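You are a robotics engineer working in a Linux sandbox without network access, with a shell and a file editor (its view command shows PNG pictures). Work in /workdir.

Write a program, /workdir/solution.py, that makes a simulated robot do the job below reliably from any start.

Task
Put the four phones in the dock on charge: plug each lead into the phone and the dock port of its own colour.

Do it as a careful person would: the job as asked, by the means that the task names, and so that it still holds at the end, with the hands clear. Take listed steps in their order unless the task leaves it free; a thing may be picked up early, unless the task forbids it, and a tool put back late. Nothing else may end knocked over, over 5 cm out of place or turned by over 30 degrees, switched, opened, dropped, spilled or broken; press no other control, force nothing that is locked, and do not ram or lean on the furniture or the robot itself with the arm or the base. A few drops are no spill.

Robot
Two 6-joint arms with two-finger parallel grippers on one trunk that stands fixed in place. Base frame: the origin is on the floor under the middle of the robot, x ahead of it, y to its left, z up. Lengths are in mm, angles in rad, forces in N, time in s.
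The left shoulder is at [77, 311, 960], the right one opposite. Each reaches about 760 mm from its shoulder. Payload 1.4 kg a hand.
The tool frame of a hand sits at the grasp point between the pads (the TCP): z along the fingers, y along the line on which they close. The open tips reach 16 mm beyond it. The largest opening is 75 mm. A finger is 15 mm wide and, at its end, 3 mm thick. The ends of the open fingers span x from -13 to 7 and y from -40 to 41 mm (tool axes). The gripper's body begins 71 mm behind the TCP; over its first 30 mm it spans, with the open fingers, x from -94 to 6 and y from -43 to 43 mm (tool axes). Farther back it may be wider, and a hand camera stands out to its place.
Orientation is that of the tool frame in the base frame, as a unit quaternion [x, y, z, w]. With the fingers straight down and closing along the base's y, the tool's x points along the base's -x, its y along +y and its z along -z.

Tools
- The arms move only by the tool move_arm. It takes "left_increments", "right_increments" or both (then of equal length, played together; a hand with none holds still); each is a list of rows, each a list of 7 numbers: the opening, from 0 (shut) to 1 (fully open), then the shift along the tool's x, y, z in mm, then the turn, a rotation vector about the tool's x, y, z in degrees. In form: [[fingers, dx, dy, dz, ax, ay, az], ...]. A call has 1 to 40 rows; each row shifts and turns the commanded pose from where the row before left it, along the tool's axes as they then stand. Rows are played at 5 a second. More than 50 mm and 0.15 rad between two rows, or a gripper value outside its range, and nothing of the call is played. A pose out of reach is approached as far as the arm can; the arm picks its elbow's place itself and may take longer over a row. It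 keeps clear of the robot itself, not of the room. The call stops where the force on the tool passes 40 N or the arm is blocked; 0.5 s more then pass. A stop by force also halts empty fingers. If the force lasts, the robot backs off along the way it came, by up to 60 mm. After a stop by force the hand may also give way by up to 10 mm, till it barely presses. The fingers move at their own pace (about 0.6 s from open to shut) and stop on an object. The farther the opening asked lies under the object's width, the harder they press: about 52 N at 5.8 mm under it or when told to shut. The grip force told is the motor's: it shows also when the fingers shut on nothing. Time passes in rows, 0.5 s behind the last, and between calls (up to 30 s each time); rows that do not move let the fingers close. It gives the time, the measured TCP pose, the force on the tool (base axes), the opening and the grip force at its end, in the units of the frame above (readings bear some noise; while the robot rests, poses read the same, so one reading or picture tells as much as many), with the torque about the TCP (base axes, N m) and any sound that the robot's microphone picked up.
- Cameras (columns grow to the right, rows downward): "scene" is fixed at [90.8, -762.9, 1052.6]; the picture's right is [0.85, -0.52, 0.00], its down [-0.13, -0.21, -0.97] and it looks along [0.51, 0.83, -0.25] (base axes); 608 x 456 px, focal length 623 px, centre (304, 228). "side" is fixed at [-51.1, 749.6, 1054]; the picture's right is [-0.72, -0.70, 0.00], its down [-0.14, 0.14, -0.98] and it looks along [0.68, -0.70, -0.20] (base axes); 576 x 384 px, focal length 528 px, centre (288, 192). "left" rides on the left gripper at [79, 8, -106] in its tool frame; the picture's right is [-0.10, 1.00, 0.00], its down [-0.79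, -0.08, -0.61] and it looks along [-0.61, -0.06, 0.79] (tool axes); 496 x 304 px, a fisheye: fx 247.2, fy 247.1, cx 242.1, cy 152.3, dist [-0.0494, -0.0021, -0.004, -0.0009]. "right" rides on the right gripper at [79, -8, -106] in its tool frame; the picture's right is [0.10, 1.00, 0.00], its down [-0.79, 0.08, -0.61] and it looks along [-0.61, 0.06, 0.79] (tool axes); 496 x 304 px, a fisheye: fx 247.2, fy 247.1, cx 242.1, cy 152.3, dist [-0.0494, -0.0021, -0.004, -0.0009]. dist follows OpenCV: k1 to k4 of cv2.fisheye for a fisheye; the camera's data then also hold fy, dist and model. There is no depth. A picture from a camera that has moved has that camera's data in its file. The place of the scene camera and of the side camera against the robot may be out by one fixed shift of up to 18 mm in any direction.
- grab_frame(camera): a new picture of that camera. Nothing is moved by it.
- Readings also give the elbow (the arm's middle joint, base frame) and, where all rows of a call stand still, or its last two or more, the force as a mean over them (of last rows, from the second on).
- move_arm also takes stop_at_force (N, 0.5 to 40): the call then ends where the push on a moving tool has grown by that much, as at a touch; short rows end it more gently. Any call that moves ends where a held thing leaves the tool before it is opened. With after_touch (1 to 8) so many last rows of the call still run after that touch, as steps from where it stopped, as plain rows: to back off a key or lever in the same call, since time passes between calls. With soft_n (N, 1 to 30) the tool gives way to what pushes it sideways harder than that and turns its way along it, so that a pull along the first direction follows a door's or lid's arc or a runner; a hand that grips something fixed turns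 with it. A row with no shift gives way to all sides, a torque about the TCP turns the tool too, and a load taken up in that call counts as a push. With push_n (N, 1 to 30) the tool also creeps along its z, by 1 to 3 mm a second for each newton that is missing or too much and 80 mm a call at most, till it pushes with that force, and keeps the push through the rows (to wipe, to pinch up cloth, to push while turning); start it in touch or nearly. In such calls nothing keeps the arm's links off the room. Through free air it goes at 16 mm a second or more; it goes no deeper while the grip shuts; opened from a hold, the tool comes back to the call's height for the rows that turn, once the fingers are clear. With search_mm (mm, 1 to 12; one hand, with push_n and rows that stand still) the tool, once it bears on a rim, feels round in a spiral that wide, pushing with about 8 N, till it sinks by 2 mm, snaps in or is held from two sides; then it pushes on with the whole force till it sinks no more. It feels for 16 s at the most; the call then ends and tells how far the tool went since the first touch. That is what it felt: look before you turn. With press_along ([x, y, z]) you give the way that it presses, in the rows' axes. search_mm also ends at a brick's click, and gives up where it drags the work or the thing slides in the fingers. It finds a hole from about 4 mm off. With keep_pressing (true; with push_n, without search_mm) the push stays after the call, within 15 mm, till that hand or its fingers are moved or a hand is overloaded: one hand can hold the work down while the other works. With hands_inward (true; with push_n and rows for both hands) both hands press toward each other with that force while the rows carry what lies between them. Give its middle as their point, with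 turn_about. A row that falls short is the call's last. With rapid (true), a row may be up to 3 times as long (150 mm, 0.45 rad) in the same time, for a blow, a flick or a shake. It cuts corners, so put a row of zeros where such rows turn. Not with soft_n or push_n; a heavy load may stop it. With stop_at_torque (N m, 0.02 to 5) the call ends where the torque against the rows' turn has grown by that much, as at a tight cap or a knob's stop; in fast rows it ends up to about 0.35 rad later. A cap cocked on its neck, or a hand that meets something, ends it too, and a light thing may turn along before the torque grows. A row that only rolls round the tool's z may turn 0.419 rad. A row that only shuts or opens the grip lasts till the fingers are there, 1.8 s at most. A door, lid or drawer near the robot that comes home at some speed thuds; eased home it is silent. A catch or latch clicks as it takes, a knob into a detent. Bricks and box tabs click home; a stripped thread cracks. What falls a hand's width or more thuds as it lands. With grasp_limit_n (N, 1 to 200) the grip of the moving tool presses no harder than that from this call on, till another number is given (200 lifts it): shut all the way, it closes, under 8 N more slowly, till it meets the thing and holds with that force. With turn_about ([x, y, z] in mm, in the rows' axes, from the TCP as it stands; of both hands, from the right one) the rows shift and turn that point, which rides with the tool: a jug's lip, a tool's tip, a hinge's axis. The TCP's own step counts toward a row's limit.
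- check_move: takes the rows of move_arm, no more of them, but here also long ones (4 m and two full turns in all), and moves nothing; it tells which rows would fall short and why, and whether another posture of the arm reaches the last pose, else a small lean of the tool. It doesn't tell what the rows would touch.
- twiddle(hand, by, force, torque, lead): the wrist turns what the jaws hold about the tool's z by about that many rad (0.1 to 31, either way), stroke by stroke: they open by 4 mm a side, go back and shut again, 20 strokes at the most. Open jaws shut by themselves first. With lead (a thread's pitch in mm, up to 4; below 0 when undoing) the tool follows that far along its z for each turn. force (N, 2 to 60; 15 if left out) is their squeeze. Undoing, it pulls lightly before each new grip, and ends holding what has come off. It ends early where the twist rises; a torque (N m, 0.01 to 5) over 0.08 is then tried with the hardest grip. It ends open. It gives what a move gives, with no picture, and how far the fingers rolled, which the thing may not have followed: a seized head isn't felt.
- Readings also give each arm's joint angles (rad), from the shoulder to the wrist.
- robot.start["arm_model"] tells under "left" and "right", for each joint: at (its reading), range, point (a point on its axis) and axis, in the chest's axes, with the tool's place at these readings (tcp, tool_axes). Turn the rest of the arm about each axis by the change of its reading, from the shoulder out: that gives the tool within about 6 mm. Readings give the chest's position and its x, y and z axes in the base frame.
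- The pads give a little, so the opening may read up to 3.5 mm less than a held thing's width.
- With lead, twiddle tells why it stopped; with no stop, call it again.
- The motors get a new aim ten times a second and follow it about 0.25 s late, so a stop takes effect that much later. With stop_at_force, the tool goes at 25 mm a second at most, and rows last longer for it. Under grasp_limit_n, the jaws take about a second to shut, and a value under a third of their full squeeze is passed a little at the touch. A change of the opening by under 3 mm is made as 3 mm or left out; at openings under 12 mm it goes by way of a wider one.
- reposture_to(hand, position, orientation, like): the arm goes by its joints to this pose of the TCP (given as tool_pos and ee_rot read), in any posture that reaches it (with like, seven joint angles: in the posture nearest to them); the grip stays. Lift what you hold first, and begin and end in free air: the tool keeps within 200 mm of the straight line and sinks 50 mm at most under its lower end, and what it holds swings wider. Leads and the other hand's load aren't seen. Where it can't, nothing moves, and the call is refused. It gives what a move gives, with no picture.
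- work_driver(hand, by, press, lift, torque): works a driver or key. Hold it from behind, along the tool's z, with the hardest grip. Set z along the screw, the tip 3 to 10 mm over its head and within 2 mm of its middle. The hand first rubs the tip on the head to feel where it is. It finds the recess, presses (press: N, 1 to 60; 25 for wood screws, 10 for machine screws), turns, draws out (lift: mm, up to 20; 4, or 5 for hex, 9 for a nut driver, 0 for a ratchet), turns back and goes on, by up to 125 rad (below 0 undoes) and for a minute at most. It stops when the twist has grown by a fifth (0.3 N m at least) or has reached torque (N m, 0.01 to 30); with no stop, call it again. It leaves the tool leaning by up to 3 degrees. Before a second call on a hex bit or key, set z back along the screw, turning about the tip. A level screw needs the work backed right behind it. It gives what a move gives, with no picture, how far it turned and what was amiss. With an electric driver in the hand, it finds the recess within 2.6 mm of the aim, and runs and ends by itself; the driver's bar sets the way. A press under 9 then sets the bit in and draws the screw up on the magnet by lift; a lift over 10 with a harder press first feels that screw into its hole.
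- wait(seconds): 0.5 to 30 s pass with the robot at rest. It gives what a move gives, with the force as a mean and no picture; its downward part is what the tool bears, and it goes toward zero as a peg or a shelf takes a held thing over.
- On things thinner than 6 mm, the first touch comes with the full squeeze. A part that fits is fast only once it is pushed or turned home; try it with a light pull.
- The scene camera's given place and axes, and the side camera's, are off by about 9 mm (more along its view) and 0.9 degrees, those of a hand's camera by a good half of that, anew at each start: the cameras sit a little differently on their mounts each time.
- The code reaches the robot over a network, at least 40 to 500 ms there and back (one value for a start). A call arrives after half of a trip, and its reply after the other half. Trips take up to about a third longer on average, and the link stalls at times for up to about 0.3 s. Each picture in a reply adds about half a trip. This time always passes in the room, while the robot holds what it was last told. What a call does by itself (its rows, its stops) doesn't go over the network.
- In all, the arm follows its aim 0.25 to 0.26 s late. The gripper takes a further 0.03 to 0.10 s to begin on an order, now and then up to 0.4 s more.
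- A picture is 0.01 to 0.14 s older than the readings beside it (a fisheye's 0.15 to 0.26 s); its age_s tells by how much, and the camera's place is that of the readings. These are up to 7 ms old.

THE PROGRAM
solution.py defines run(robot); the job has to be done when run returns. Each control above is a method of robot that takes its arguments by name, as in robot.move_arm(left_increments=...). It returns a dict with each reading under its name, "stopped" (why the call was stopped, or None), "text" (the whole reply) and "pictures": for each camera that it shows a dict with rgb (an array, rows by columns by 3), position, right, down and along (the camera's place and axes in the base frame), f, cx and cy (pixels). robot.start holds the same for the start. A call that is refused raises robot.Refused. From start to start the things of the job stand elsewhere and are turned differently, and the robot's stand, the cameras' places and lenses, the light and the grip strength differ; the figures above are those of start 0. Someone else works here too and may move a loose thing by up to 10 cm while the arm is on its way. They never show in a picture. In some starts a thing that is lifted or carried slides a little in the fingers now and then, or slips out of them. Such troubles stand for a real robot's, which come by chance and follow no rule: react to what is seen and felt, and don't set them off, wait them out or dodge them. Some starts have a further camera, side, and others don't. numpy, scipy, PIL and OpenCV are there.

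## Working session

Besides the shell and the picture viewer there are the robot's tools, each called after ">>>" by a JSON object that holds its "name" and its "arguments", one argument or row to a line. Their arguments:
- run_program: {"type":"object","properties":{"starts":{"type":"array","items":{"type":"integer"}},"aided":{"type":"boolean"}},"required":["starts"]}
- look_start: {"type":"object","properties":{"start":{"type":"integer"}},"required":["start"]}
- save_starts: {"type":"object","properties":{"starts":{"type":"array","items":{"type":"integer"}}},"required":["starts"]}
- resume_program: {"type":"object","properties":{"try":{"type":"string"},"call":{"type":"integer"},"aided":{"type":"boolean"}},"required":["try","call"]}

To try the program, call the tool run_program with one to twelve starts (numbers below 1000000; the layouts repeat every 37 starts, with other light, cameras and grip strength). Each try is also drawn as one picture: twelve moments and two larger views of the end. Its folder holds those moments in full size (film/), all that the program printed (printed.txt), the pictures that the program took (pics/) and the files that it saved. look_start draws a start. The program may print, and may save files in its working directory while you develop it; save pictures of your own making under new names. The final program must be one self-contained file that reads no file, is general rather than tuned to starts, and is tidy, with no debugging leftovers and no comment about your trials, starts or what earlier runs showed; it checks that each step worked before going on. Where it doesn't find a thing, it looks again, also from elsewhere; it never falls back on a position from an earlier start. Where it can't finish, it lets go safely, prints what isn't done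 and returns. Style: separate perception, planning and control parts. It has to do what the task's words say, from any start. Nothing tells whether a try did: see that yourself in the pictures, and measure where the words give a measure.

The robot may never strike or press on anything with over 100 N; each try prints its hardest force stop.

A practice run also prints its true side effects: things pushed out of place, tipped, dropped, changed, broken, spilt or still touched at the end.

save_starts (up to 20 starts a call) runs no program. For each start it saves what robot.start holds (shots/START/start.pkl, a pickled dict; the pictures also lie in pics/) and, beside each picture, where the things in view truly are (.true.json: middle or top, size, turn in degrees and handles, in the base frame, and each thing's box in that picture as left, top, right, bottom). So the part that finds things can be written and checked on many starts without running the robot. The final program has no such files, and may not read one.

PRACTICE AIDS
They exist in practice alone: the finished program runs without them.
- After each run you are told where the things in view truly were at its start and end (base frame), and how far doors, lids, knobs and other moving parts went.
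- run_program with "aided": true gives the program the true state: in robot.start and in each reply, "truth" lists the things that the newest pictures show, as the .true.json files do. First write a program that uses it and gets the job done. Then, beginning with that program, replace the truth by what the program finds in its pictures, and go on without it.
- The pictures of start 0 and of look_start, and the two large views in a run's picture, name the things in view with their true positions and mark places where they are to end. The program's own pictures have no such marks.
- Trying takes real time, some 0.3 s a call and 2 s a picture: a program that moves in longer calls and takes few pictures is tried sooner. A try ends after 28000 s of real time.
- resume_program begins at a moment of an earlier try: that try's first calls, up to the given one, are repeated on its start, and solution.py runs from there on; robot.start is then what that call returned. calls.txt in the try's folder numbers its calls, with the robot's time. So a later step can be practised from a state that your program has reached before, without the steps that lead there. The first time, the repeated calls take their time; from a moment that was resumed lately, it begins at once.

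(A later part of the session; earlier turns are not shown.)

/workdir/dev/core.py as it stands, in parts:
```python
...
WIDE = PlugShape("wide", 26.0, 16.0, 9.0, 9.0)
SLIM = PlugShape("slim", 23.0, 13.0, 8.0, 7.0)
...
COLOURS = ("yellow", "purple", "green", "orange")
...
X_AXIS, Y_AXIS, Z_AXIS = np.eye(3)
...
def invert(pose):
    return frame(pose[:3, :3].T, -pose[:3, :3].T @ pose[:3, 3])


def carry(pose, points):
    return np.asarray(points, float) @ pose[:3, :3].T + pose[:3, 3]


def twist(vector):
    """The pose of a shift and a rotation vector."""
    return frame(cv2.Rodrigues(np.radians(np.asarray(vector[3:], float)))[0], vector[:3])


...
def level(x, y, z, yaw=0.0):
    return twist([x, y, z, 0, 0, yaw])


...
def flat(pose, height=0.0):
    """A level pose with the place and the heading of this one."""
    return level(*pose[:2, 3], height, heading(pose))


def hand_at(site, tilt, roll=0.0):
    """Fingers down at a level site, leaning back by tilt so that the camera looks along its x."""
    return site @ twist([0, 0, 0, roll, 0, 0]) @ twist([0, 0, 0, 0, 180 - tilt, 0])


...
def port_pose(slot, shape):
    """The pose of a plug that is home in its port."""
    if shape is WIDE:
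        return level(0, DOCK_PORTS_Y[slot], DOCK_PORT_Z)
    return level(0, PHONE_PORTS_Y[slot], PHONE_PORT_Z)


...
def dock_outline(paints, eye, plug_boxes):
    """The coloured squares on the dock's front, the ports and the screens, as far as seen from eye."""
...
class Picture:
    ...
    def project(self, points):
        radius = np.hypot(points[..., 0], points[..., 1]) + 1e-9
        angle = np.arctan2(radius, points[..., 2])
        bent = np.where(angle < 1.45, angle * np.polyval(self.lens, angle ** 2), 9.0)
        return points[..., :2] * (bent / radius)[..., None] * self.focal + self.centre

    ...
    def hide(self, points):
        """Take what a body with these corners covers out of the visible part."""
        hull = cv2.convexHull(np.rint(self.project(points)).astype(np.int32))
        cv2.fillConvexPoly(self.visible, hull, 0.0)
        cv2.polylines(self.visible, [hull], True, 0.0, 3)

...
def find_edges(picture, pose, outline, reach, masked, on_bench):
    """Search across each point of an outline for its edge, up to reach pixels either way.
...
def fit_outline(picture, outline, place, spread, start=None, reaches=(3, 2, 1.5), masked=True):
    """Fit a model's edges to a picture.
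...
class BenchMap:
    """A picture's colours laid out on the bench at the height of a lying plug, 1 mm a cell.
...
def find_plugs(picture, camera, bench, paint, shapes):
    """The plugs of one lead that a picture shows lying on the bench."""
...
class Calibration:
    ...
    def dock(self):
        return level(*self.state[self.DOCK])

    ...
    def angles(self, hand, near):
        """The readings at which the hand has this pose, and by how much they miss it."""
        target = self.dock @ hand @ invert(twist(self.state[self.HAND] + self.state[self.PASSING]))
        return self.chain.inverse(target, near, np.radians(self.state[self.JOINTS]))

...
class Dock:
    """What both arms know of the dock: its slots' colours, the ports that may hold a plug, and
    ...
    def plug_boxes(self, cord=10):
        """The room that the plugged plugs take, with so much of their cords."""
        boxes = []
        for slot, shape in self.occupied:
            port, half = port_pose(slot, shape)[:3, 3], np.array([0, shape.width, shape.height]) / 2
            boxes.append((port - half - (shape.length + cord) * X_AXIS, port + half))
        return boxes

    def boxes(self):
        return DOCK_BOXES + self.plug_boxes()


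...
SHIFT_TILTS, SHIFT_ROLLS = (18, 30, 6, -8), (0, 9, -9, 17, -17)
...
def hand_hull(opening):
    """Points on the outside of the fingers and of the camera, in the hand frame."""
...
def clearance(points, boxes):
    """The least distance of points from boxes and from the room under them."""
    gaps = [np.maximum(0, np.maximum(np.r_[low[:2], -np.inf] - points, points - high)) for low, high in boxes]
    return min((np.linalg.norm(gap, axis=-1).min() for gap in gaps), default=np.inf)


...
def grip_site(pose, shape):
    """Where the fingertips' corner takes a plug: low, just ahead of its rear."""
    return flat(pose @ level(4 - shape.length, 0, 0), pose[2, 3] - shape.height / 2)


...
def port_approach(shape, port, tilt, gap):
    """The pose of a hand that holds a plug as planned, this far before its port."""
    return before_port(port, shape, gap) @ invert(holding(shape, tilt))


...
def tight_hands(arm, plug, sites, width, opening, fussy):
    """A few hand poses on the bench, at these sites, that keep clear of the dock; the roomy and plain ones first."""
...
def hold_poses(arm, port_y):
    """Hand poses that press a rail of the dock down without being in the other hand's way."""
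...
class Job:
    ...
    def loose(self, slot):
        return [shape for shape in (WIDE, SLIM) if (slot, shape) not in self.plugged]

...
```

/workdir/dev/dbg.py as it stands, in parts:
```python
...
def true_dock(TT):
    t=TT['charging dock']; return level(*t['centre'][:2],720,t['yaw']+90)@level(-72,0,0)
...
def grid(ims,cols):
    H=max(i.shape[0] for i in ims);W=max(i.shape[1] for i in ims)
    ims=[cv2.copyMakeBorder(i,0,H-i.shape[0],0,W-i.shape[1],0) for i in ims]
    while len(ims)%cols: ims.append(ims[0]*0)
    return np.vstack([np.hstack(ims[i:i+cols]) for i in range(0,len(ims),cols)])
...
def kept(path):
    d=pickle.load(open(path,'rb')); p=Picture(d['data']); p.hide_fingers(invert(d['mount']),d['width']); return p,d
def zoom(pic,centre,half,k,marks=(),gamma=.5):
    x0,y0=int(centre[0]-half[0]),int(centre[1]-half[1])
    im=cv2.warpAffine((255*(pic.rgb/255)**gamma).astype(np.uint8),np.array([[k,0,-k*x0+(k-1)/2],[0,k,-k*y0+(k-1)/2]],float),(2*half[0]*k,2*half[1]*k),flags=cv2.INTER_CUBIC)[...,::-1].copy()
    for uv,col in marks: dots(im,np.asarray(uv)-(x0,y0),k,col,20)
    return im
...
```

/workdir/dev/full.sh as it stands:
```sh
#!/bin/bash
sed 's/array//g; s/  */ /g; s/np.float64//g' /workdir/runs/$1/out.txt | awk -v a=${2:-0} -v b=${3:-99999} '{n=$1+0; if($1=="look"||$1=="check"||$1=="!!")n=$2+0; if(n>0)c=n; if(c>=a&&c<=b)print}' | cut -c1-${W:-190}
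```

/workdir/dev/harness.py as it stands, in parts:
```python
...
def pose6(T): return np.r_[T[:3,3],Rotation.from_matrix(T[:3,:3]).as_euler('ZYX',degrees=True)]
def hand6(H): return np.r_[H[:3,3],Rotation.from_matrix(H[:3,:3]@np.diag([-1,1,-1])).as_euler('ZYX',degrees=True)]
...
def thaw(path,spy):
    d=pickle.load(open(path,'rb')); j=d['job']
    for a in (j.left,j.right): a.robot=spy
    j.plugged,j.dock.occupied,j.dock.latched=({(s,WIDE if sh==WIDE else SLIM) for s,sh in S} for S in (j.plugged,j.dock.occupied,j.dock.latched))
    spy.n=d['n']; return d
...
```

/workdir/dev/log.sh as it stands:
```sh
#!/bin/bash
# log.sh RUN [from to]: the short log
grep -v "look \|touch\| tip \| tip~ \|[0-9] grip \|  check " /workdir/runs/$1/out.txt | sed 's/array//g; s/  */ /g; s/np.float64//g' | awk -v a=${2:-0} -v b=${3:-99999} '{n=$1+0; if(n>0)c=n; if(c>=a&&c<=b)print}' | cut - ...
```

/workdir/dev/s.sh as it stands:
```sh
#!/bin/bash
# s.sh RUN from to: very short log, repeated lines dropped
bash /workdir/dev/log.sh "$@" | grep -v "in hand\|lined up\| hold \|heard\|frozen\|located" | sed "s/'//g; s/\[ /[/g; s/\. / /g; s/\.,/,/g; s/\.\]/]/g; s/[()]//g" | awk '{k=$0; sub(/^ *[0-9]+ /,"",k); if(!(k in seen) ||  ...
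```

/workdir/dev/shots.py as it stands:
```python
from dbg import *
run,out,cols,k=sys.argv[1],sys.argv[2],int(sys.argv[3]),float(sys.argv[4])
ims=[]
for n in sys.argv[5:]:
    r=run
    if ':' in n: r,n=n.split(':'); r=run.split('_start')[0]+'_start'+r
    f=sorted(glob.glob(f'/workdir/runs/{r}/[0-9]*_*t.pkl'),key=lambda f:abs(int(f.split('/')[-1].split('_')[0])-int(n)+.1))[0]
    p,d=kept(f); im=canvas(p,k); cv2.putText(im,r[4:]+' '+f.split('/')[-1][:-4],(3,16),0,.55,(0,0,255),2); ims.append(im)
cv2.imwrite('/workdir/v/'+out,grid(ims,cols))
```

```bash
cd /workdir/dev; grep located ../runs/033_start15/out.txt | cut -c1-70 | head -12; W=150 bash full.sh 033_start15 74 90; python3 shots.py 033_start15 a.png 3 0.9 10 479 484 507 529 564
```

```text
20 located left [336.3  50.5 718.8   0.5   0.1   0.3   0.1   1.9   0.9
40 located right [336.7  48.1 719.8  -0.4  -0.2   0.5   0.1   2.   -0.
113 located left [361.6  39.2 720.2   6.   -0.    0.5   0.    1.8   0.
133 located right [363.   36.2 719.8   5.8  -0.2   0.9  -0.2   1.8  -0
730 located left [347.   67.4 718.5  -4.    0.    0.8  -0.1   1.8   0.
750 located right [346.9  65.8 719.1  -4.8  -0.3   0.7   0.2   1.6  -0
1558 located left [363.5  27.5 719.3  -1.    0.    0.5   0.3   1.8   0
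1578 located right [363.7  24.8 717.   -2.   -0.2   0.5   0.6   1.3  -
1957 located left [370.5  -9.5 717.1  -3.3   0.    0.5   0.7   1.3   0
1977 located right [370.2 -11.9 716.3  -3.8  -0.1   0.6   0.9   0.6  -
2086 located left [372.4 -32.9 719.8  -5.2   0.    0.1   0.6   1.7   0
2106 located right [372.9 -36.3 718.2  -5.3  -0.1   0.4   0.6   0.9  -
74 room 30
 !! 86 stopped in row 20 (left hand): the force on the tool passed its limit at 40 N (the readings are from after the stop); the commanded pose is now
86 TROUBLE in push_dock_back the left arm was held up
-- recover
```

View /workdir/v/a.png

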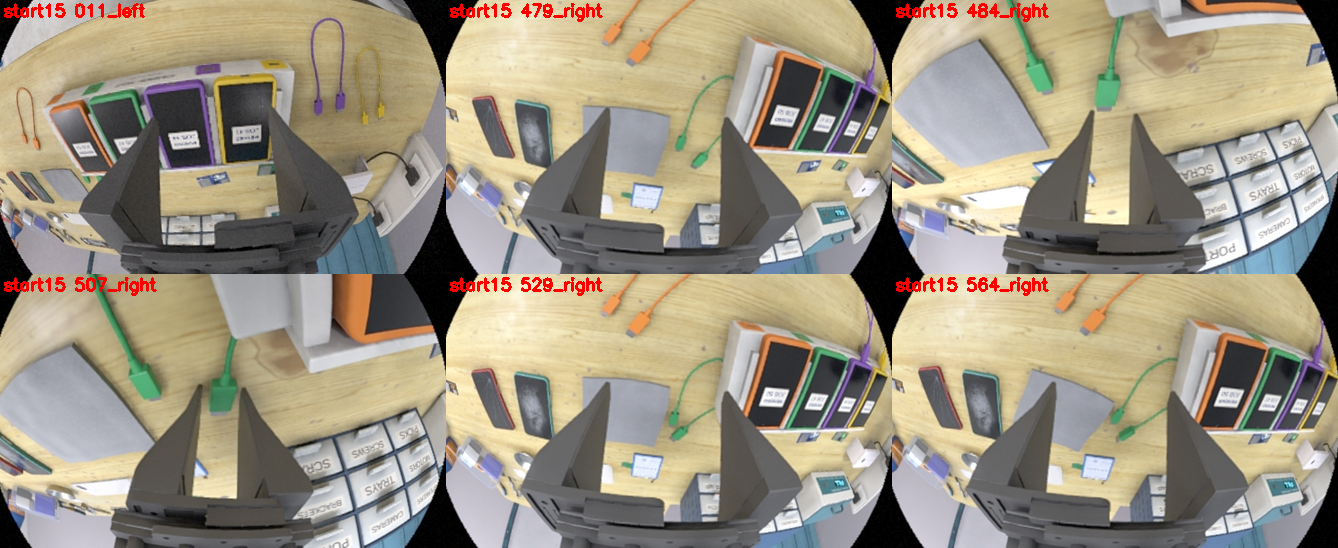

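```bash
cd /workdir/dev; W=170 bash full.sh 033_start29 470 515; grep -B5 -A2 '!!' ../runs/033_start34/out.txt ../runs/033_start14/out.txt -h | sed 's/array//g; s/  */ /g' | cut -c1-170; python3 shots.py 033_start29 a.png 2 1.2 488 489
```

```text
 470 tip [ 2.6 0.6 0.3 -0. -1. -0.4] F [-6.4 -2.3 -0.7] (([-20., -82., 22.]), 0, 90)
 472 tip [ 4.6 -0. 0.3 -0.3 -0.7 -0.1] F [-11.3 2.4 -1.4] (([-18., -83., 22.]), 0, 90)
 474 tip [ 5.2 -0. 0.4 -0.2 -0.2 -0.3] F [-13.2 1.3 -1.1] (([-17., -83., 22.]), 0, 89)
 475 heard: snap
 476 pushed True [-2.7 -3. 5. ] (([-13., -83., 22.]), 0, 90)
 look 488 right [-10. -82. 117. 0. 15. 0.] [0. 0. 0. 0. 0. 0.] None
 look 489 right [-10. -82. 117. 0. 15. 0.] [0. 0. 0. 0. 0. 0.] None
489 TROUBLE in sight_dock the dock is not where it was
-- recover
 look 499 right [-10. -83. 116. 0. 15. 0.] [0. 0. 0. 0. 0. 0.] None
 look 500 right [-10. -83. 116. 0. 15. 0.] [0. 0. 0. 0. 0. 0.] None
500 TROUBLE in sight_dock the dock is not where it was
-- recover
 look 510 right [ -9. -82. 116. 0. 14. 0.] [0. 0. 0. 0. 0. 0.] None
 look 511 right [ -9. -82. 116. 0. 14. 0.] [0. 0. 0. 0. 0. 0.] None
511 TROUBLE in sight_dock the dock is not where it was
-- recover
 521 tip~ [-1. 0.5 0.5] F [-2.8 0.5 1.4]
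 523 tip~ [-0.6 0.1 -0.1] F [-6.4 -1.1 6.6]
 525 tip [ 1.4 0.2 0.3 -0.2 0.3 0. ] F [-8.2 1.1 1.6] (([ -18., -124., 51.]), 0, 90)
 527 tip [ 2.8 -0.3 0.2 -0.3 0.1 -0.2] F [-13.3 0.2 1.3] (([ -16., -123., 51.]), 0, 90)
 529 tip [ 3.8 -0.5 0.3 -0.4 0.2 -0.1] F [-12.4 3. 0.7] (([ -15., -124., 51.]), 0, 90)
 !! 530 stopped in row 3 (left hand): the force on the tool passed its limit at 40 N (the readings are from after the stop); the commanded pose is now the measured one []
 530 heard: snap
 531 pushed True [-5.9 -1.6 3.9] (([ -12., -124., 51.]), 0, 90)
--
 check 568 right hand would fall short: row 3, 4, 5, 6 (row 3: the arm would meet the robot's body; short by 23.0 mm and 0.0 rad; another posture of the arm reaches the l
 check 569 right hand would fall short: row 3, 4, 5, 6 (row 3: the arm would meet the robot's body; short by 6.0 mm and 0.0 rad; another posture of the arm reaches the la
 check 570 right hand would fall short: row 3, 4, 5, 6 (row 3: the arm would meet the robot's body; short by 30.0 mm and 0.052 rad; another posture of the arm reaches the
 check 571 right hand would fall short: row 3, 4, 5, 6 (row 3: the arm would meet the robot's body; short by 15.0 mm and 0.035 rad; another posture of the arm reaches the
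 572 carry [([ 77., -287., 22.]), ([ 77., -287., 22.]), ([ -18., -250., 22.]), ([ -18., -205., 22.]), ([ -18., -205., 22.]), ([ -18., -205., 22.])]
 !! 573 None ["right hand out of reach, approached as far as the arm can: row 20 (row 20: the arm would meet the robot's body; short by 7.0 mm and 0.035 rad)"]
 check 574 right hand would fall short: row 3, 4 (row 3: the arm would meet the robot's body; short by 20.0 mm and 0.0 rad; no clear posture reaches the last pose from he
 check 575 right hand would fall short: row 4 (row 4: the arm would meet the robot's body; short by 5.0 mm and 0.035 rad; no clear posture reaches the last pose from here
```

View /workdir/v/a.png

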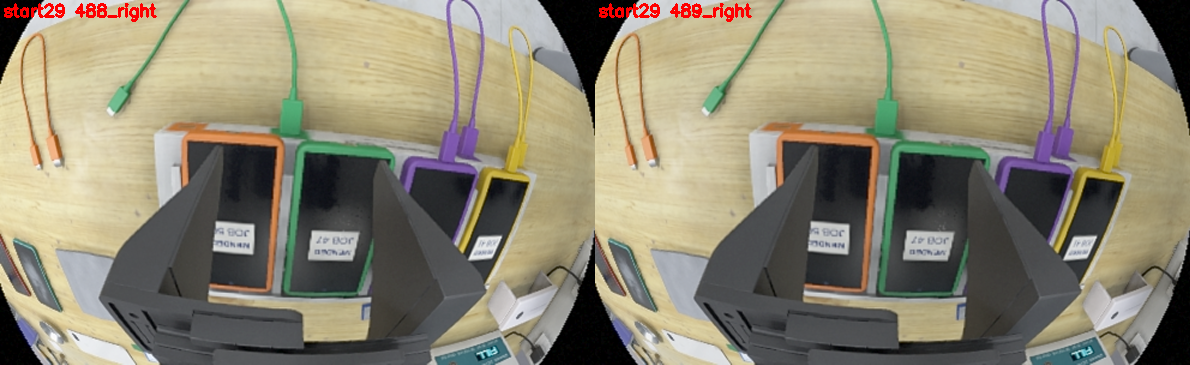

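```bash
cd /workdir/dev; cat > r3.py <<'E'
from dbg import *
import core
p,d=kept('../runs/033_start29/488_right.pkl')
dk=Dock(); dk.occupied={(s,WIDE if n=='wide' else SLIM) for s,n in d['occupied']}
hand,mount=d['hand'],d['mount']
o=dock_outline(d['paints'],(hand@mount)[:3,3],dk.plug_boxes())
spread=2*np.sqrt(np.diag(d['doubt']))+.3; print(spread,(hand@mount)[:3,3],len(o.points))
f=fit_outline(p,o,lambda v:invert(hand@twist(v)@mount),spread); print(f.values,f.inliers,f.share)
fd,a,g,s=find_edges(p,f.pose,o,1.5,True,False)
uv=p.project(carry(f.pose,o.points))
cv2.imwrite('../v/a.png',zoom(p,(290,165),(180,95),4,[(uv[s],(255,255,255)),(fd[g],(0,0,255))],.7))
E
python3 r3.py; grep -h "^[0-9]* hold " ../runs/03[1-3]*/out.txt | sed 's/.*\[//; s/\]//' | awk '{printf "%.0f\n", sqrt($1*$1+$2*$2+$3*$3)}' | sort -n | uniq -c | awk '{printf "%s:%s ",$2,$1}'; grep " hold " ../runs/032_start9/out.txt | head -2;  grep " hold " ../runs/033_start34/out.txt | tail -2
```

```text
[5.61 4.86 4.31 1.64 1.58 1.92] [-49.05 -95.72 247.32] 273
[ 1.46  1.44 -6.38  1.1   1.5  -0.25] 77 0.55
19:1 22:5 23:12 24:24 25:56 26:95 27:67 28:16 29:2 77 hold [  66.4 -165.4   47.7    0.1   -9.1   -0.4] [ 1.6  0.8 23.6]
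134 hold [ 64.4 -85.1  45.5  -0.   -8.9  -0.8] [-2.4 -1.9 25.8]
440 hold [ 41.6   2.1  43.9 -20.4 -33.4   0.2] [-0.9  0.8 25.6]
513 hold [ 40.9  83.   42.2 -13.1 -33.3  -0.3] [-4.5  0.9 24.6]
```

View /workdir/v/a.png

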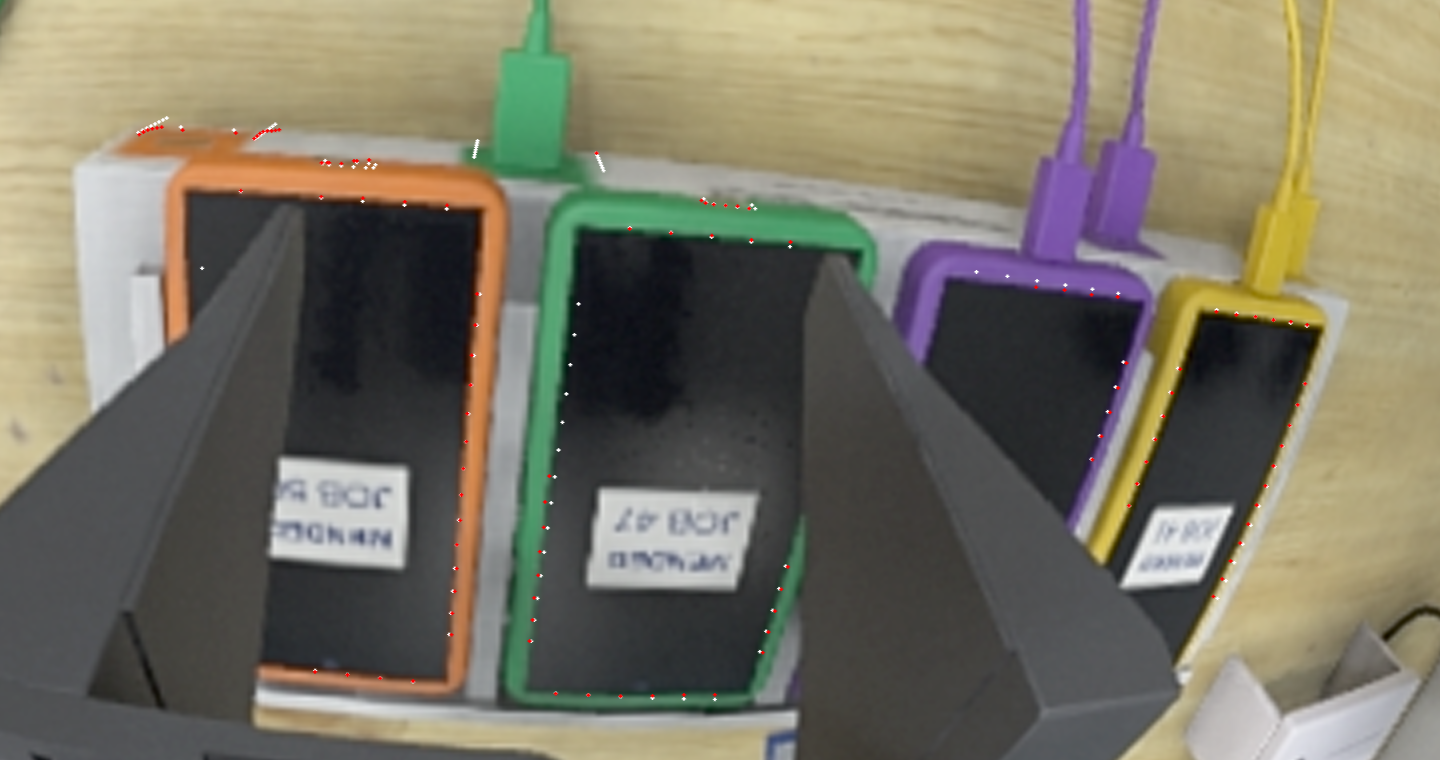

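```bash
cd /workdir/dev; cat > r4.py <<'E'
from dbg import *
import os
rows=[]
for f in sorted(glob.glob('../runs/03[1-3]_start*/[0-9]*_*t.pkl')):
    if 'start15' in f: continue
    d=pickle.load(open(f,'rb'))
    if d.get('sighted',True): continue
    p,d=kept(f)
    if d['load'] is not None: p.hide(carry(invert(d['mount']),d['load']))
    dk=Dock(); dk.occupied={(s,WIDE if n=='wide' else SLIM) for s,n in d['occupied']}
    hand,mount=d['hand'],d['mount']
    o=dock_outline(d['paints'],(hand@mount)[:3,3],dk.plug_boxes())
    if len(o.points)<30: continue
    spread=2*np.sqrt(np.diag(d['doubt']))+.3
    place=lambda v:invert(hand@twist(v)@mount)
    f0=fit_outline(p,o,place,spread)
    n=round(f0.inliers/max(f0.share,1e-3))
    if n<60: continue
    f1=fit_outline(p,o,place,spread,None,(5,3,2,1.5))
    f2=fit_outline(p,o,place,spread,f0.values,(5,4,3,2,1.5))
    rng=np.random.default_rng(0); sc=np.linalg.cholesky(d['doubt']+1e-4*np.eye(6))
    fs=[fit_outline(p,o,place,spread,sc@rng.normal(size=6),(4,3,2,1.5)) for _ in range(6)]
    print(f[8:],hand[:3,3].round(),n,[round(float(x.share),2) for x in [f0,f1,f2]],[round(float(x.share),2) for x in fs],max(fs+[f1,f2],key=lambda x:x.inliers).values.round(1))
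E
python3 r4.py | head -60
```

```text
031_start13/308_left.pkl [70. 81. 73.] 131 [0.76, 0.76, 0.77] [0.76, 0.77, 0.77, 0.77, 0.77, 0.73] [ 1.5 -0.2  1.5 -0.1 -0.9 -0.2]
031_start2/369_left.pkl [69.  0. 73.] 117 [0.79, 0.8, 0.8] [0.8, 0.8, 0.8, 0.79, 0.79, 0.8] [ 0.1  2.4  1.5 -0.7 -0.2  0.3]
031_start7/310_left.pkl [  2. 167.  26.] 108 [0.3, 0.25, 0.25] [0.25, 0.25, 0.29, 0.3, 0.27, 0.29] [-6.9  0.1  1.3  1.1  2.5  1.1]
031_start7/328_left.pkl [ -7. 165. 116.] 195 [0.39, 0.34, 0.41] [0.4, 0.38, 0.37, 0.37, 0.38, 0.33] [ 0.2 -4.  -4.6 -0.2  2.3  0. ]
031_start7/329_left.pkl [ -7. 165. 116.] 183 [0.4, 0.39, 0.42] [0.4, 0.39, 0.38, 0.39, 0.38, 0.39] [  2.6  -3.9 -11.7  -1.4   2.6  -0.5]
031_start8/352_left.pkl [70. 81. 71.] 127 [0.73, 0.73, 0.72] [0.73, 0.72, 0.73, 0.72, 0.73, 0.74] [ 0.7  1.7  1.2 -0.  -0.7 -0.1]
032_start19/031_right.pkl [ -30. -100.  151.] 338 [0.51, 0.92, 0.93] [0.43, 0.17, 0.09, 0.23, 0.17, 0.24] [11.5  7.4 -8.   3.4 -0.2  3.1]
033_start14/159_right.pkl [  70. -164.   71.] 148 [0.54, 0.54, 0.54] [0.53, 0.4, 0.42, 0.53, 0.54, 0.54] [ 2.5 -3.4 -4.5  1.2 -0.6  0.9]
033_start14/217_right.pkl [ 69. -83.  69.] 159 [0.42, 0.55, 0.51] [0.61, 0.41, 0.53, 0.47, 0.4, 0.59] [-0.5 -4.3  0.5  0.6 -0.6  0.2]
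033_start14/275_right.pkl [ 68. -83.  70.] 160 [0.41, 0.49, 0.51] [0.54, 0.23, 0.51, 0.45, 0.37, 0.62] [-1.4 -3.8  0.7  0.6  0.2 -0.8]
033_start14/332_right.pkl [52.  0. 72.] 114 [0.58, 0.58, 0.58] [0.74, 0.63, 0.51, 0.57, 0.47, 0.74] [-1.4 -4.2  1.4  1.6  0.5 -0.1]
033_start29/211_left.pkl [-21. 111. 139.] 193 [0.55, 0.56, 0.56] [0.59, 0.57, 0.62, 0.56, 0.57, 0.54] [ 1.7 -0.4  1.  -0.1 -0.6 -0.5]
033_start29/345_right.pkl [70.  0. 70.] 142 [0.58, 0.58, 0.58] [0.58, 0.68, 0.59, 0.58, 0.58, 0.58] [-0.1  0.1  0.8  0.4 -0.5 -0.1]
033_start29/488_right.pkl [-10. -82. 117.] 140 [0.55, 0.53, 0.53] [0.54, 0.54, 0.45, 0.54, 0.57, 0.54] [ 6.1  4.1  2.2  0.4 -2.1  0.8]
033_start29/489_right.pkl [-10. -82. 117.] 132 [0.55, 0.56, 0.57] [0.55, 0.56, 0.45, 0.55, 0.56, 0.55] [ 6.1  4.2  2.5  0.3 -2.2  0.8]
033_start29/499_right.pkl [-10. -83. 116.] 147 [0.55, 0.55, 0.54] [0.51, 0.54, 0.38, 0.55, 0.55, 0.54] [ 4.8  3.   2.3  0.2 -2.3  1. ]
033_start29/500_right.pkl [-10. -83. 116.] 147 [0.55, 0.54, 0.54] [0.56, 0.53, 0.38, 0.54, 0.53, 0.54] [ 4.9  3.1  2.4  0.2 -2.4  1. ]
033_start29/510_right.pkl [ -9. -82. 116.] 151 [0.54, 0.52, 0.55] [0.54, 0.56, 0.43, 0.53, 0.56, 0.54] [ 5.   3.3  2.5  0.3 -2.3  1. ]
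033_start29/511_right.pkl [ -9. -82. 116.] 145 [0.55, 0.5, 0.51] [0.55, 0.56, 0.42, 0.54, 0.56, 0.5] [ 5.1  3.4  2.4  0.3 -2.3  1. ]
033_start29/521_right.pkl [ -8. -83. 115.] 140 [0.52, 0.51, 0.51] [0.54, 0.57, 0.41, 0.57, 0.57, 0.5] [ 5.   3.3  2.3  0.5 -2.4  1.1]
033_start29/522_right.pkl [ -8. -83. 115.] 136 [0.52, 0.51, 0.52] [0.56, 0.56, 0.39, 0.56, 0.57, 0.53] [ 5.1  3.3  2.3  0.5 -2.4  1.1]
033_start29/532_right.pkl [-10. -83. 116.] 146 [0.57, 0.57, 0.57] [0.55, 0.56, 0.46, 0.56, 0.55, 0.55] [ 4.9  3.4  2.5  0.4 -2.3  1. ]
033_start29/533_right.pkl [-10. -83. 116.] 147 [0.56, 0.54, 0.56] [0.55, 0.57, 0.42, 0.56, 0.57, 0.55] [ 4.9  3.4  2.7  0.4 -2.5  1. ]
033_start29/543_right.pkl [ -9. -83. 115.] 144 [0.53, 0.52, 0.53] [0.51, 0.54, 0.43, 0.51, 0.55, 0.54] [ 5.2  3.6  2.5  0.4 -2.3  1. ]
033_start29/544_right.pkl [ -9. -83. 115.] 138 [0.51, 0.53, 0.53] [0.51, 0.55, 0.41, 0.51, 0.55, 0.51] [ 5.2  3.6  2.5  0.4 -2.4  1. ]
033_start29/554_right.pkl [ -9. -82. 117.] 139 [0.53, 0.5, 0.53] [0.53, 0.54, 0.44, 0.52, 0.54, 0.53] [ 5.2  3.4  2.3  0.4 -2.2  1. ]
033_start29/555_right.pkl [ -9. -82. 117.] 137 [0.5, 0.5, 0.5] [0.51, 0.53, 0.44, 0.5, 0.53, 0.5] [ 5.2  3.5  2.5  0.4 -2.3  1. ]
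033_start29/565_right.pkl [-11. -83. 114.] 148 [0.55, 0.56, 0.55] [0.59, 0.56, 0.41, 0.58, 0.57, 0.55] [ 4.8  3.2  2.2  0.3 -2.3  1. ]
033_start29/566_right.pkl [-11. -83. 114.] 141 [0.56, 0.5, 0.49] [0.57, 0.56, 0.39, 0.57, 0.55, 0.49] [ 4.8  3.3  2.4  0.3 -2.3  1. ]
033_start29/576_right.pkl [-11. -81. 115.] 150 [0.52, 0.53, 0.55] [0.54, 0.54, 0.37, 0.55, 0.55, 0.53] [ 4.6  3.2  2.5  0.4 -2.2  1. ]
033_start29/577_right.pkl [-11. -81. 115.] 149 [0.54, 0.55, 0.53] [0.55, 0.55, 0.36, 0.55, 0.55, 0.53] [ 4.6  3.2  2.6  0.4 -2.3  1. ]
033_start34/510_left.pkl [50. 81. 72.] 174 [0.57, 0.59, 0.59] [0.56, 0.57, 0.45, 0.6, 0.6, 0.56] [ 0.6  0.6  0.4  0.  -0.1  0. ]
```

```bash
cd /workdir/dev; cat > r5.py <<'E'
from dbg import *
import os
for r in ('033_start29','033_start14','032_start28','033_start34'):
    fs=sorted(glob.glob(f'../runs/{r}/[0-9]*_*t.pkl'),key=lambda f:int(os.path.basename(f).split('_')[0]))
    for f in (fs[5],fs[len(fs)//2],fs[-1]):
        T=pickle.load(open(f,'rb'))['truth']
        if 'charging dock' not in T: continue
        D=true_dock(T)
        print(f[8:],[(*carry(invert(D),T[c+' phone']['centre']).round(1).tolist(),round(T[c+' phone']['yaw']-T['charging dock']['yaw'],1)) for c in COLOURS if c+' phone' in T])
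print(T['green phone'])
E
python3 r5.py; grep -h "seated" ../runs/032_start28/out.txt | grep "slim purple" | sed 's/array//g; s/  */ /g'; ls ../runs/032_start28 | grep -E "^(5[89][0-9]|6[0-9][0-9])_" | tr '\n' ' '
```

```text
033_start29/034_right.pkl [(68.6, 123.0, 51.0, 0.0), (68.9, 40.9, 51.0, 0.0), (69.2, -41.2, 51.0, 0.0), (69.4, -122.3, 51.0, 0.0)]
033_start29/470_right.pkl [(67.7, 122.9, 51.0, 0.0), (68.6, 40.9, 51.0, 0.0), (65.4, -41.3, 51.0, 1.0), (64.3, -122.3, 51.0, 0.0)]
033_start29/810_right.pkl [(67.7, 122.9, 51.0, 0.0), (68.6, 40.9, 51.0, 0.0), (69.4, -41.1, 51.0, 0.0), (69.3, -122.2, 51.0, 0.0)]
033_start14/034_right.pkl [(69.9, 123.0, 51.0, 0.0), (69.3, 41.0, 51.0, 0.0), (67.7, -41.1, 51.0, 0.0), (67.1, -123.1, 51.0, 0.0)]
033_start14/375_left.pkl [(68.3, 122.1, 51.0, 0.0), (68.4, 40.8, 51.0, 0.0), (65.7, -42.7, 51.0, 0.0), (66.7, -122.9, 51.0, 0.0)]
033_start14/775_right.pkl [(68.3, 122.1, 51.0, 0.0), (68.4, 40.8, 51.0, 0.0), (68.7, -42.5, 51.0, 0.0), (68.7, -122.8, 51.0, 0.0)]
032_start28/034_right.pkl [(69.1, 123.1, 51.0, 0.0), (68.7, 41.1, 51.0, 0.0), (68.3, -40.9, 51.0, 0.0), (67.9, -122.9, 51.0, 0.0)]
032_start28/292_left.pkl [(65.9, 121.9, 51.0, 1.0), (67.3, 40.9, 51.0, 1.0), (67.7, -42.1, 51.0, 0.0), (69.1, -123.1, 51.0, 0.0)]
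032_start28/623_right.pkl [(68.9, 122.0, 51.0, 0.0), (69.3, 41.0, 51.0, 0.0), (69.7, -42.0, 51.0, 0.0), (70.1, -123.1, 51.0, 0.0)]
033_start34/034_right.pkl [(68.7, 123.0, 51.0, 0.0), (68.5, 41.0, 51.0, 0.0), (69.4, -40.9, 51.0, 0.0), (70.2, -122.8, 51.0, 0.0)]
033_start34/300_right.pkl [(67.7, 122.8, 51.0, 0.0), (68.5, 41.0, 51.0, 0.0), (67.4, -41.2, 51.0, 1.0), (68.4, -124.1, 51.0, 0.0)]
033_start34/573_right.pkl [(68.6, 124.0, 51.0, 0.0), (67.6, 40.8, 51.0, 0.0), (69.4, -40.9, 51.0, 1.0), (70.3, -123.8, 51.0, 0.0)]
{'name': 'green phone', 'centre': [582.0, -35.0, 771.0], 'size': [72.0, 138.0, 14.0], 'yaw': -98.0, 'tilt': 0, 'foot_top_z': [764.0, 778.0]}
122 seated slim purple 1.5 (1.0, 1.0) {'wide': (([ 0., 260., 4.]), 56, 90), 'slim': (([-16., 38., 51.]), 1, 91)}
125 seated slim purple 1.9 (0.65, 0.76) {'wide': (([ 0., 260., 4.]), 56, 90), 'slim': (([-16., 38., 51.]), 1, 91)}
128 seated slim purple 1.3 (0.94, 1.0) {'wide': (([ 0., 260., 4.]), 56, 90), 'slim': (([-16., 38., 51.]), 1, 91)}
603 seated slim purple 1.0 (0.28, 0.89) {'wide': (([-13., 82., 22.]), -1, 91), 'slim': (([-14., 39., 51.]), 8, 92)}
606 seated slim purple 1.4 (0.29, 0.72) {'wide': (([-13., 82., 22.]), -1, 91), 'slim': (([-14., 39., 51.]), 8, 92)}
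592_right.pkl 597_left.pkl 600_left.pkl 603_left.pkl 606_left.pkl 609_left.pkl 614_right.pkl 617_right.pkl 620_right.pkl 623_right.pkl 
```

```bash
cd /workdir/dev; W=150 bash full.sh 032_start28 85 130 | grep -v check; cat > r6.py <<'E'
from dbg import *
ims=[]
for n in sys.argv[4:]:
    p,d=kept(glob.glob(f'../runs/{sys.argv[1]}/{n}_*.pkl')[0])
    port=port_pose(int(sys.argv[2]),WIDE if sys.argv[3]=='w' else SLIM)
    c=p.project(carry(invert(d['hand']@d['mount'])@port,[-8,0,0]))
    ims.append(zoom(p,c,(45,40),5,[],.8))
cv2.imwrite('../v/a.png',grid(ims,3))
E
python3 r6.py 032_start28 1 s 122 125 128 603 606 600
```

```text
 85 tip~ [-0.1 0.1 0.1] F [-3.7 2.7 2.1]
 87 tip [ 1. -0.4 0.5 0.1 0. -0. ] F [-7.9 0.6 -1.4] (([-19., 41., 51.]), -1, 91)
 89 tip [ 1.7 -0.2 0.6 0.2 -0.1 -0. ] F [-8.4 -2.2 -1.8] (([-18., 42., 51.]), -1, 91)
 91 tip [ 3.2 0. 1.3 0.4 -0.1 0. ] F [-14.9 0.3 -0.9] (([-17., 42., 52.]), 0, 91)
 93 tip [ 3.8 0.3 0.4 0.4 0.5 -0.2] F [-16.9 0.6 -1.4] (([-13., 41., 52.]), 0, 91)
 95 tip [ 6.7 0.4 2.3 0.6 -0.3 0.2] F [-13.3 -2.7 -2.6] (([-13., 41., 53.]), 0, 91)
 97 tip [ 6.9 0.6 0.5 0.6 -0.1 0.3] F [-22.2 -1.5 -1.5] (([-13., 41., 51.]), 0, 91)
 99 tip [6.8 0.6 0.9 0.9 0.2 0.5] F [-23.6 -0.8 -1.9] (([-13., 41., 52.]), 1, 91)
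 101 tip [ 6.8 0.7 -0.1 0.7 4.2 0. ] F [-23.1 -1.1 -0.5] (([-13., 41., 52.]), 1, 87)
 103 tip [ 7. 0.7 0.3 0.4 -2.9 -0.1] F [-16.4 -3.3 -3.8] (([-14., 41., 50.]), 0, 94)
 105 tip [ 6.7 0.8 -0.4 0.9 8.5 0.4] F [-24.3 -0.8 0.2] (([-14., 41., 53.]), 1, 83)
 look 107 left [-17. 42. 48. 1. -37. 0.] [ 4.2 -0.8 -3. -0.2 0.5 0. ] (232, 0.84)
 107 tip [ 6.9 1. 3.3 0.9 -7.8 0.1] F [-18.8 -2.1 -3.2] (([-13., 42., 51.]), 0, 99)
 109 tip [ 6.9 1. 0.5 1.3 -0.2 0.2] F [-23.8 -1.3 -0.6] (([-13., 41., 51.]), 1, 91)
 110 pushed True [ 2.6 -0.4 0. ] (([-16., 38., 51.]), 1, 91)
122 seated slim purple 1.5 (1.0, 1.0) {'wide': (([ 0., 260., 4.]), 56, 90), 'slim': (([-16., 38., 51.]), 1, 91)}
125 seated slim purple 1.9 (0.65, 0.76) {'wide': (([ 0., 260., 4.]), 56, 90), 'slim': (([-16., 38., 51.]), 1, 91)}
128 seated slim purple 1.3 (0.94, 1.0) {'wide': (([ 0., 260., 4.]), 56, 90), 'slim': (([-16., 38., 51.]), 1, 91)}
```

View /workdir/v/a.png

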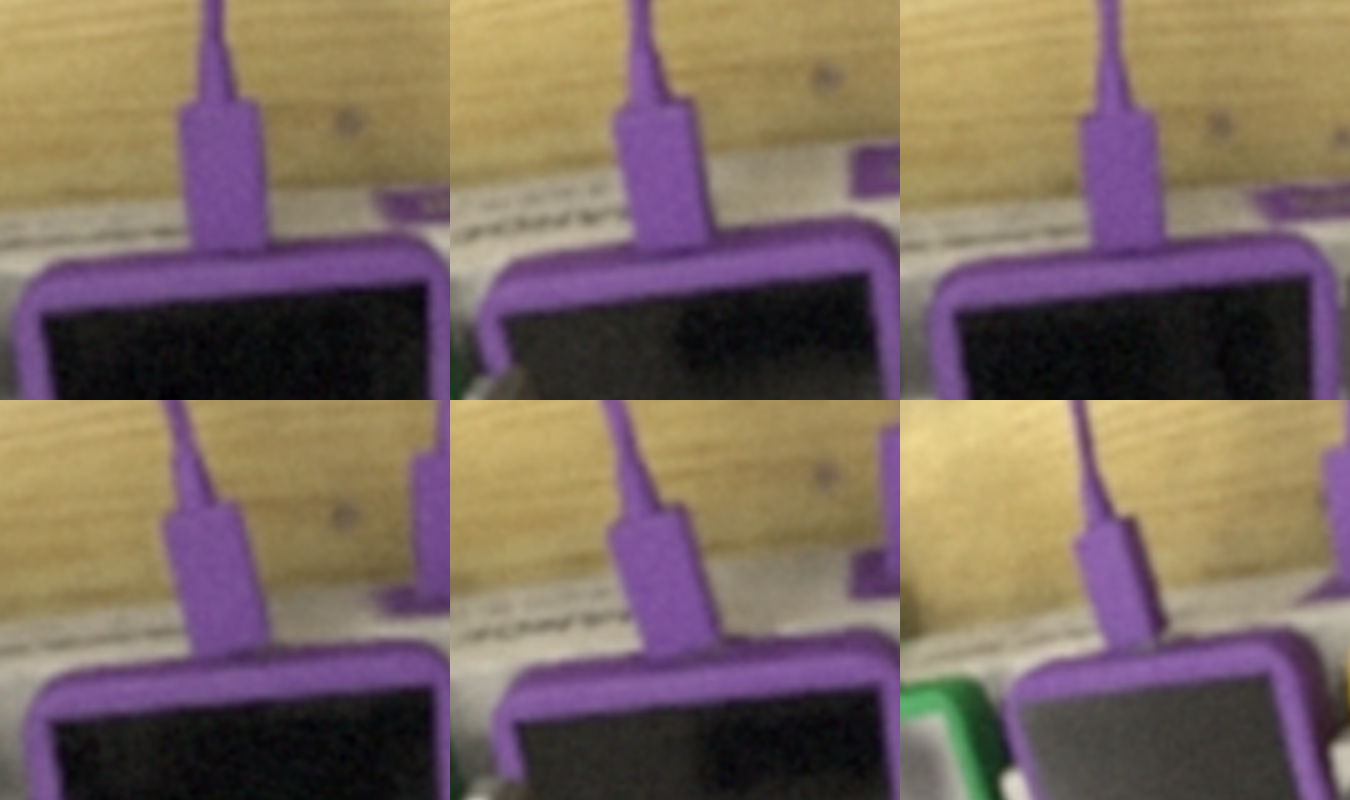

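```bash
cd /workdir/dev; cat > r7.py <<'E'
import re,glob,os,collections
cnt=collections.Counter()
for r in sorted(glob.glob('../runs/03[1-3]_start*')+glob.glob('../runs/027*')):
    L=open(r+'/out.txt').read().split('\n')
    snap=False; st={}; last={}; pend=None; npush=0
    for l in L:
        if 'lined up' in l: snap=False; npush=0
        if ' tip [' in l: npush+=1
        if 'heard' in l and 'snap' in l: snap=True
        if 'heard' in l and 'snap' not in l: cnt[l.split('heard')[1][:30]]+=1
        if 'pushed True' in l: pend=(snap,npush,l.split()[0])
        m=re.search(r'seated (\w+) (\w+) (\S+)',l)
        if m:
            key=m.group(1),m.group(2)
            if pend: st[key]=pend; pend=None
            t=re.search("'%s': \(array\(\[([^\]]*)\]\), (-?\d+), (\d+)"%key[0],l)
            if t: last[key]=(t.group(1).replace(' ',''),int(t.group(2)),int(t.group(3)),m.group(3))
    for k in st:
        cnt[st[k][0]]+=1
        if k in last and (not st[k][0] or abs(last[k][1])>2 or abs(last[k][2]-90)>3): print(os.path.basename(r),k,st[k],last[k])
print(cnt)
E
python3 r7.py; sed -n 88,97p ../runs/032_start28/calls.txt | cut -c1-200
```

```text
027_start14 ('wide', 'green') (True, 2, '670') ('-14.,-81.,22.', -3, 91, '1.4')
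031_start16 ('wide', 'green') (True, 3, '362') ('-15.,-80.,22.', -6, 90, 'None')
031_start36 ('slim', 'green') (True, 2, '454') ('-14.,-43.,51.', 3, 91, '0.4')
032_start28 ('slim', 'purple') (False, 12, '110') ('-14.,39.,51.', 8, 92, '1.4')
033_start16 ('wide', 'green') (True, 4, '359') ('-15.,-80.,22.', -6, 91, '1.4')
Counter({True: 316, ': thud': 1, False: 1})
88 129.2 s move_arm
89 129.6 s grab_frame
90 131.7 s move_arm
91 132.1 s grab_frame
92 134.0 s move_arm
93 134.4 s grab_frame
94 136.3 s move_arm
95 136.7 s grab_frame
96 138.9 s move_arm
97 139.2 s grab_frame/workdir/dev/r7.py:16: SyntaxWarning: invalid escape sequence '\('
  t=re.search("'%s': \(array\(\[([^\]]*)\]\), (-?\d+), (\d+)"%key[0],l)
```

```bash
cd /workdir/dev; ls ../runs/033_start2/job* ../runs/031_start7/job* ../runs/031_start25/job* ../runs/033_start15/job* | tr '\n' ' '; cat > off.py <<'E'
"""offline planning on a frozen job and a kept picture"""
from dbg import *
import harness
from harness import hand6,pose6
class Fake:
    n=0
    def check_move(s,**k): return {'text':''}
def scene(run,jobn,picn,slot):
    j=harness.thaw(f'../runs/{run}/job{jobn:03d}.pkl',Fake())['job']
    p,d=kept(glob.glob(f'../runs/{run}/{picn:03d}_*t.pkl')[0])
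    j.dock.occupied={(s,WIDE if n=='wide' else SLIM) for s,n in d['occupied']}
    arm=j.left if slot<2 else j.right
    arm.angles=d['angles']; arm.read=arm.command=d['read']
    cam=d['hand']@d['mount']
    b=BenchMap(p,cam,j.dock.boxes(),cam[:3,3]+100*X_AXIS,220)
    return j,arm,p,cam,b,find_plugs(p,cam,b,j.dock.paints[slot],j.loose(slot))
E
cat > r8.py <<'E'
from off import *
j,arm,p,cam,b,pl=scene('033_start2',172,186,0)
for l in pl: print(l.shape.name,pose6(l.pose))
plug=[l for l in pl if l.shape is SLIM][0]; others=[l for l in pl if l is not plug]
shape=SLIM; lying=flat(plug.pose,4)
sites=[flat(lying @ level(x, 0, 0, turn)) for x, turn in ((4 - shape.length, 0), (-12, 0), (-4, 180), (12 - shape.length, 180))]
hull=hand_hull(22)
for s in sites[:2]:
  for tilt in SHIFT_TILTS:
    print(pose6(s)[:2],tilt,[round(clearance(carry(hand_at(s,tilt,r),hull),j.dock.boxes()),1) for r in (0,9,-9,17,-17,25,-25)])
print([hand6(h) for h in tight_hands(arm,plug,sites,13,22,False)])
E
python3 r8.py
```

```text
../runs/031_start25/job050.pkl ../runs/031_start25/job164.pkl ../runs/031_start25/job289.pkl ../runs/031_start25/job343.pkl ../runs/031_start25/job513.pkl ../runs/031_start25/job547.pkl ../runs/031_start7/job050.pkl ../runs/031_start7/job170.pkl ../runs/031_start7/job473.pkl ../runs/031_start7/job661.pkl ../runs/031_start7/job808.pkl ../runs/031_start7/job933.pkl ../runs/033_start15/job1128.pkl ../runs/033_start15/job1315.pkl ../runs/033_start15/job159.pkl ../runs/033_start15/job1723.pkl ../runs/033_start15/job1808.pkl ../runs/033_start15/job325.pkl ../runs/033_start15/job474.pkl ../runs/033_start2/job050.pkl ../runs/033_start2/job172.pkl ../runs/033_start2/job265.pkl ../runs/033_start2/job380.pkl ../runs/033_start2/job520.pkl ../runs/033_start2/job550.pkl slim [ -7.4 184.2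   2.5  59.2   0.6  -0.6]
wide [-30.  196.1   3.1  53.4   1.2  -0.2]
[-17.1 167.9] 18 [np.float64(0.0), np.float64(0.0), np.float64(0.0), np.float64(0.0), np.float64(0.0), np.float64(0.0), np.float64(4.1)]
[-17.1 167.9] 30 [np.float64(0.0), np.float64(0.0), np.float64(0.0), np.float64(0.0), np.float64(3.0), np.float64(0.0), np.float64(4.7)]
[-17.1 167.9] 6 [np.float64(0.0), np.float64(0.0), np.float64(0.0), np.float64(0.0), np.float64(0.0), np.float64(0.0), np.float64(1.0)]
[-17.1 167.9] -8 [np.float64(0.0), np.float64(0.0), np.float64(0.0), np.float64(0.0), np.float64(0.0), np.float64(0.0), np.float64(0.0)]
[-13.5 173.9] 18 [np.float64(0.0), np.float64(0.0), np.float64(0.0), np.float64(0.0), np.float64(0.0), np.float64(0.0), np.float64(0.5)]
[-13.5 173.9] 30 [np.float64(0.0), np.float64(0.0), np.float64(0.0), np.float64(0.0), np.float64(0.0), np.float64(0.0), np.float64(1.2)]
[-13.5 173.9] 6 [np.float64(0.0), np.float64(0.0), np.float64(0.0), np.float64(0.0), np.float64(0.0), np.float64(0.0), np.float64(0.0)]
[-13.5 173.9] -8 [np.float64(0.0), np.float64(0.0), np.float64(0.0), np.float64(0.0), np.float64(0.0), np.float64(0.0), np.float64(0.0)]
[array([-17.1, 167.9,   4.1,  68.8, -28.6, -19.4])]
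```

```bash
cd /workdir/dev; cat > r9.py <<'E'
from off import *
j=harness.thaw('../runs/031_start25/job343.pkl',Fake())['job']
L,R=j.left,j.right
print(R.calibration.dock[:3,3],L.calibration.dock[:3,3])
def sp(a,h):
    an,m=a.calibration.angles(h,a.angles); return round(an[2],2) if m<.5 else -round(m)
for sh in (WIDE,SLIM): print(sh.name,[sp(R,port_approach(sh,port_pose(2,sh),t,-sh.tip)) for t in (30,36,42)],sp(L,port_approach(sh,port_pose(2,sh),30,-sh.tip)))
print([sp(R,h) for h in hold_poses(R,-41)])
for x,y,yaw in ((-30,-250,-46),(-10,-250,-40),(0,-270,-20),(30,-252,-9)): print([sp(L,hand_at(grip_site(level(x,y,4,yaw),SLIM),t)) for t in (30,36)])
E
python3 r9.py; bash s.sh 031_start25 285 345 | head
```

```text
289 seated wide yellow -0.4 [1.0, 0.45, 0.35] {wide: [-13, 164, 22], 0, 90, slim: [-13, 122, 51], 0, 90}
== connect 2 t 281
 294 plugs green [wide, [42, -235, 4, -2], 0.96, slim, [40, -276, 4, -0], 0.95]
 297 plugs green [wide, [44, -234, 3, -2], 0.91, slim, [41, -276, 3, -3], 0.72]
305 picked wide w 14.9 [-0.1 -0.8 -0.4] 0.77, 0.77
 306 carry [[44, -231, 22], [44, -250, 22], [-53, -250, 22], [-53, -123, 22], [-23, -123, 22], [-23, -123, 22]]
 328 pushed True [3.5 2.5 2.7] [-13, -82, 22], 0, 90
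340 seated wide green 0.3 [1.0, 1.0, 0.44] {wide: [-13, -83, 22], 0, 90, slim: [-48, -243, 4], -51, 90}
 343 plugs green [slim, [-40, -253, 4, -50], 0.99]
 343 plan grip slim fussy NoneTraceback (most recent call last):
  File "/workdir/dev/r9.py", line 2, in <module>
    j=harness.thaw('../runs/031_start25/job343.pkl',Fake())['job']
      ~~~~~~~~~~~~^^^^^^^^^^^^^^^^^^^^^^^^^^^^^^^^^^^^^^^^^
  File "/workdir/dev/harness.py", line 50, in thaw
    d=pickle.load(open(path,'rb')); j=d['job']
TypeError: Fit.__new__() missing 1 required positional argument: 'snugness'
```

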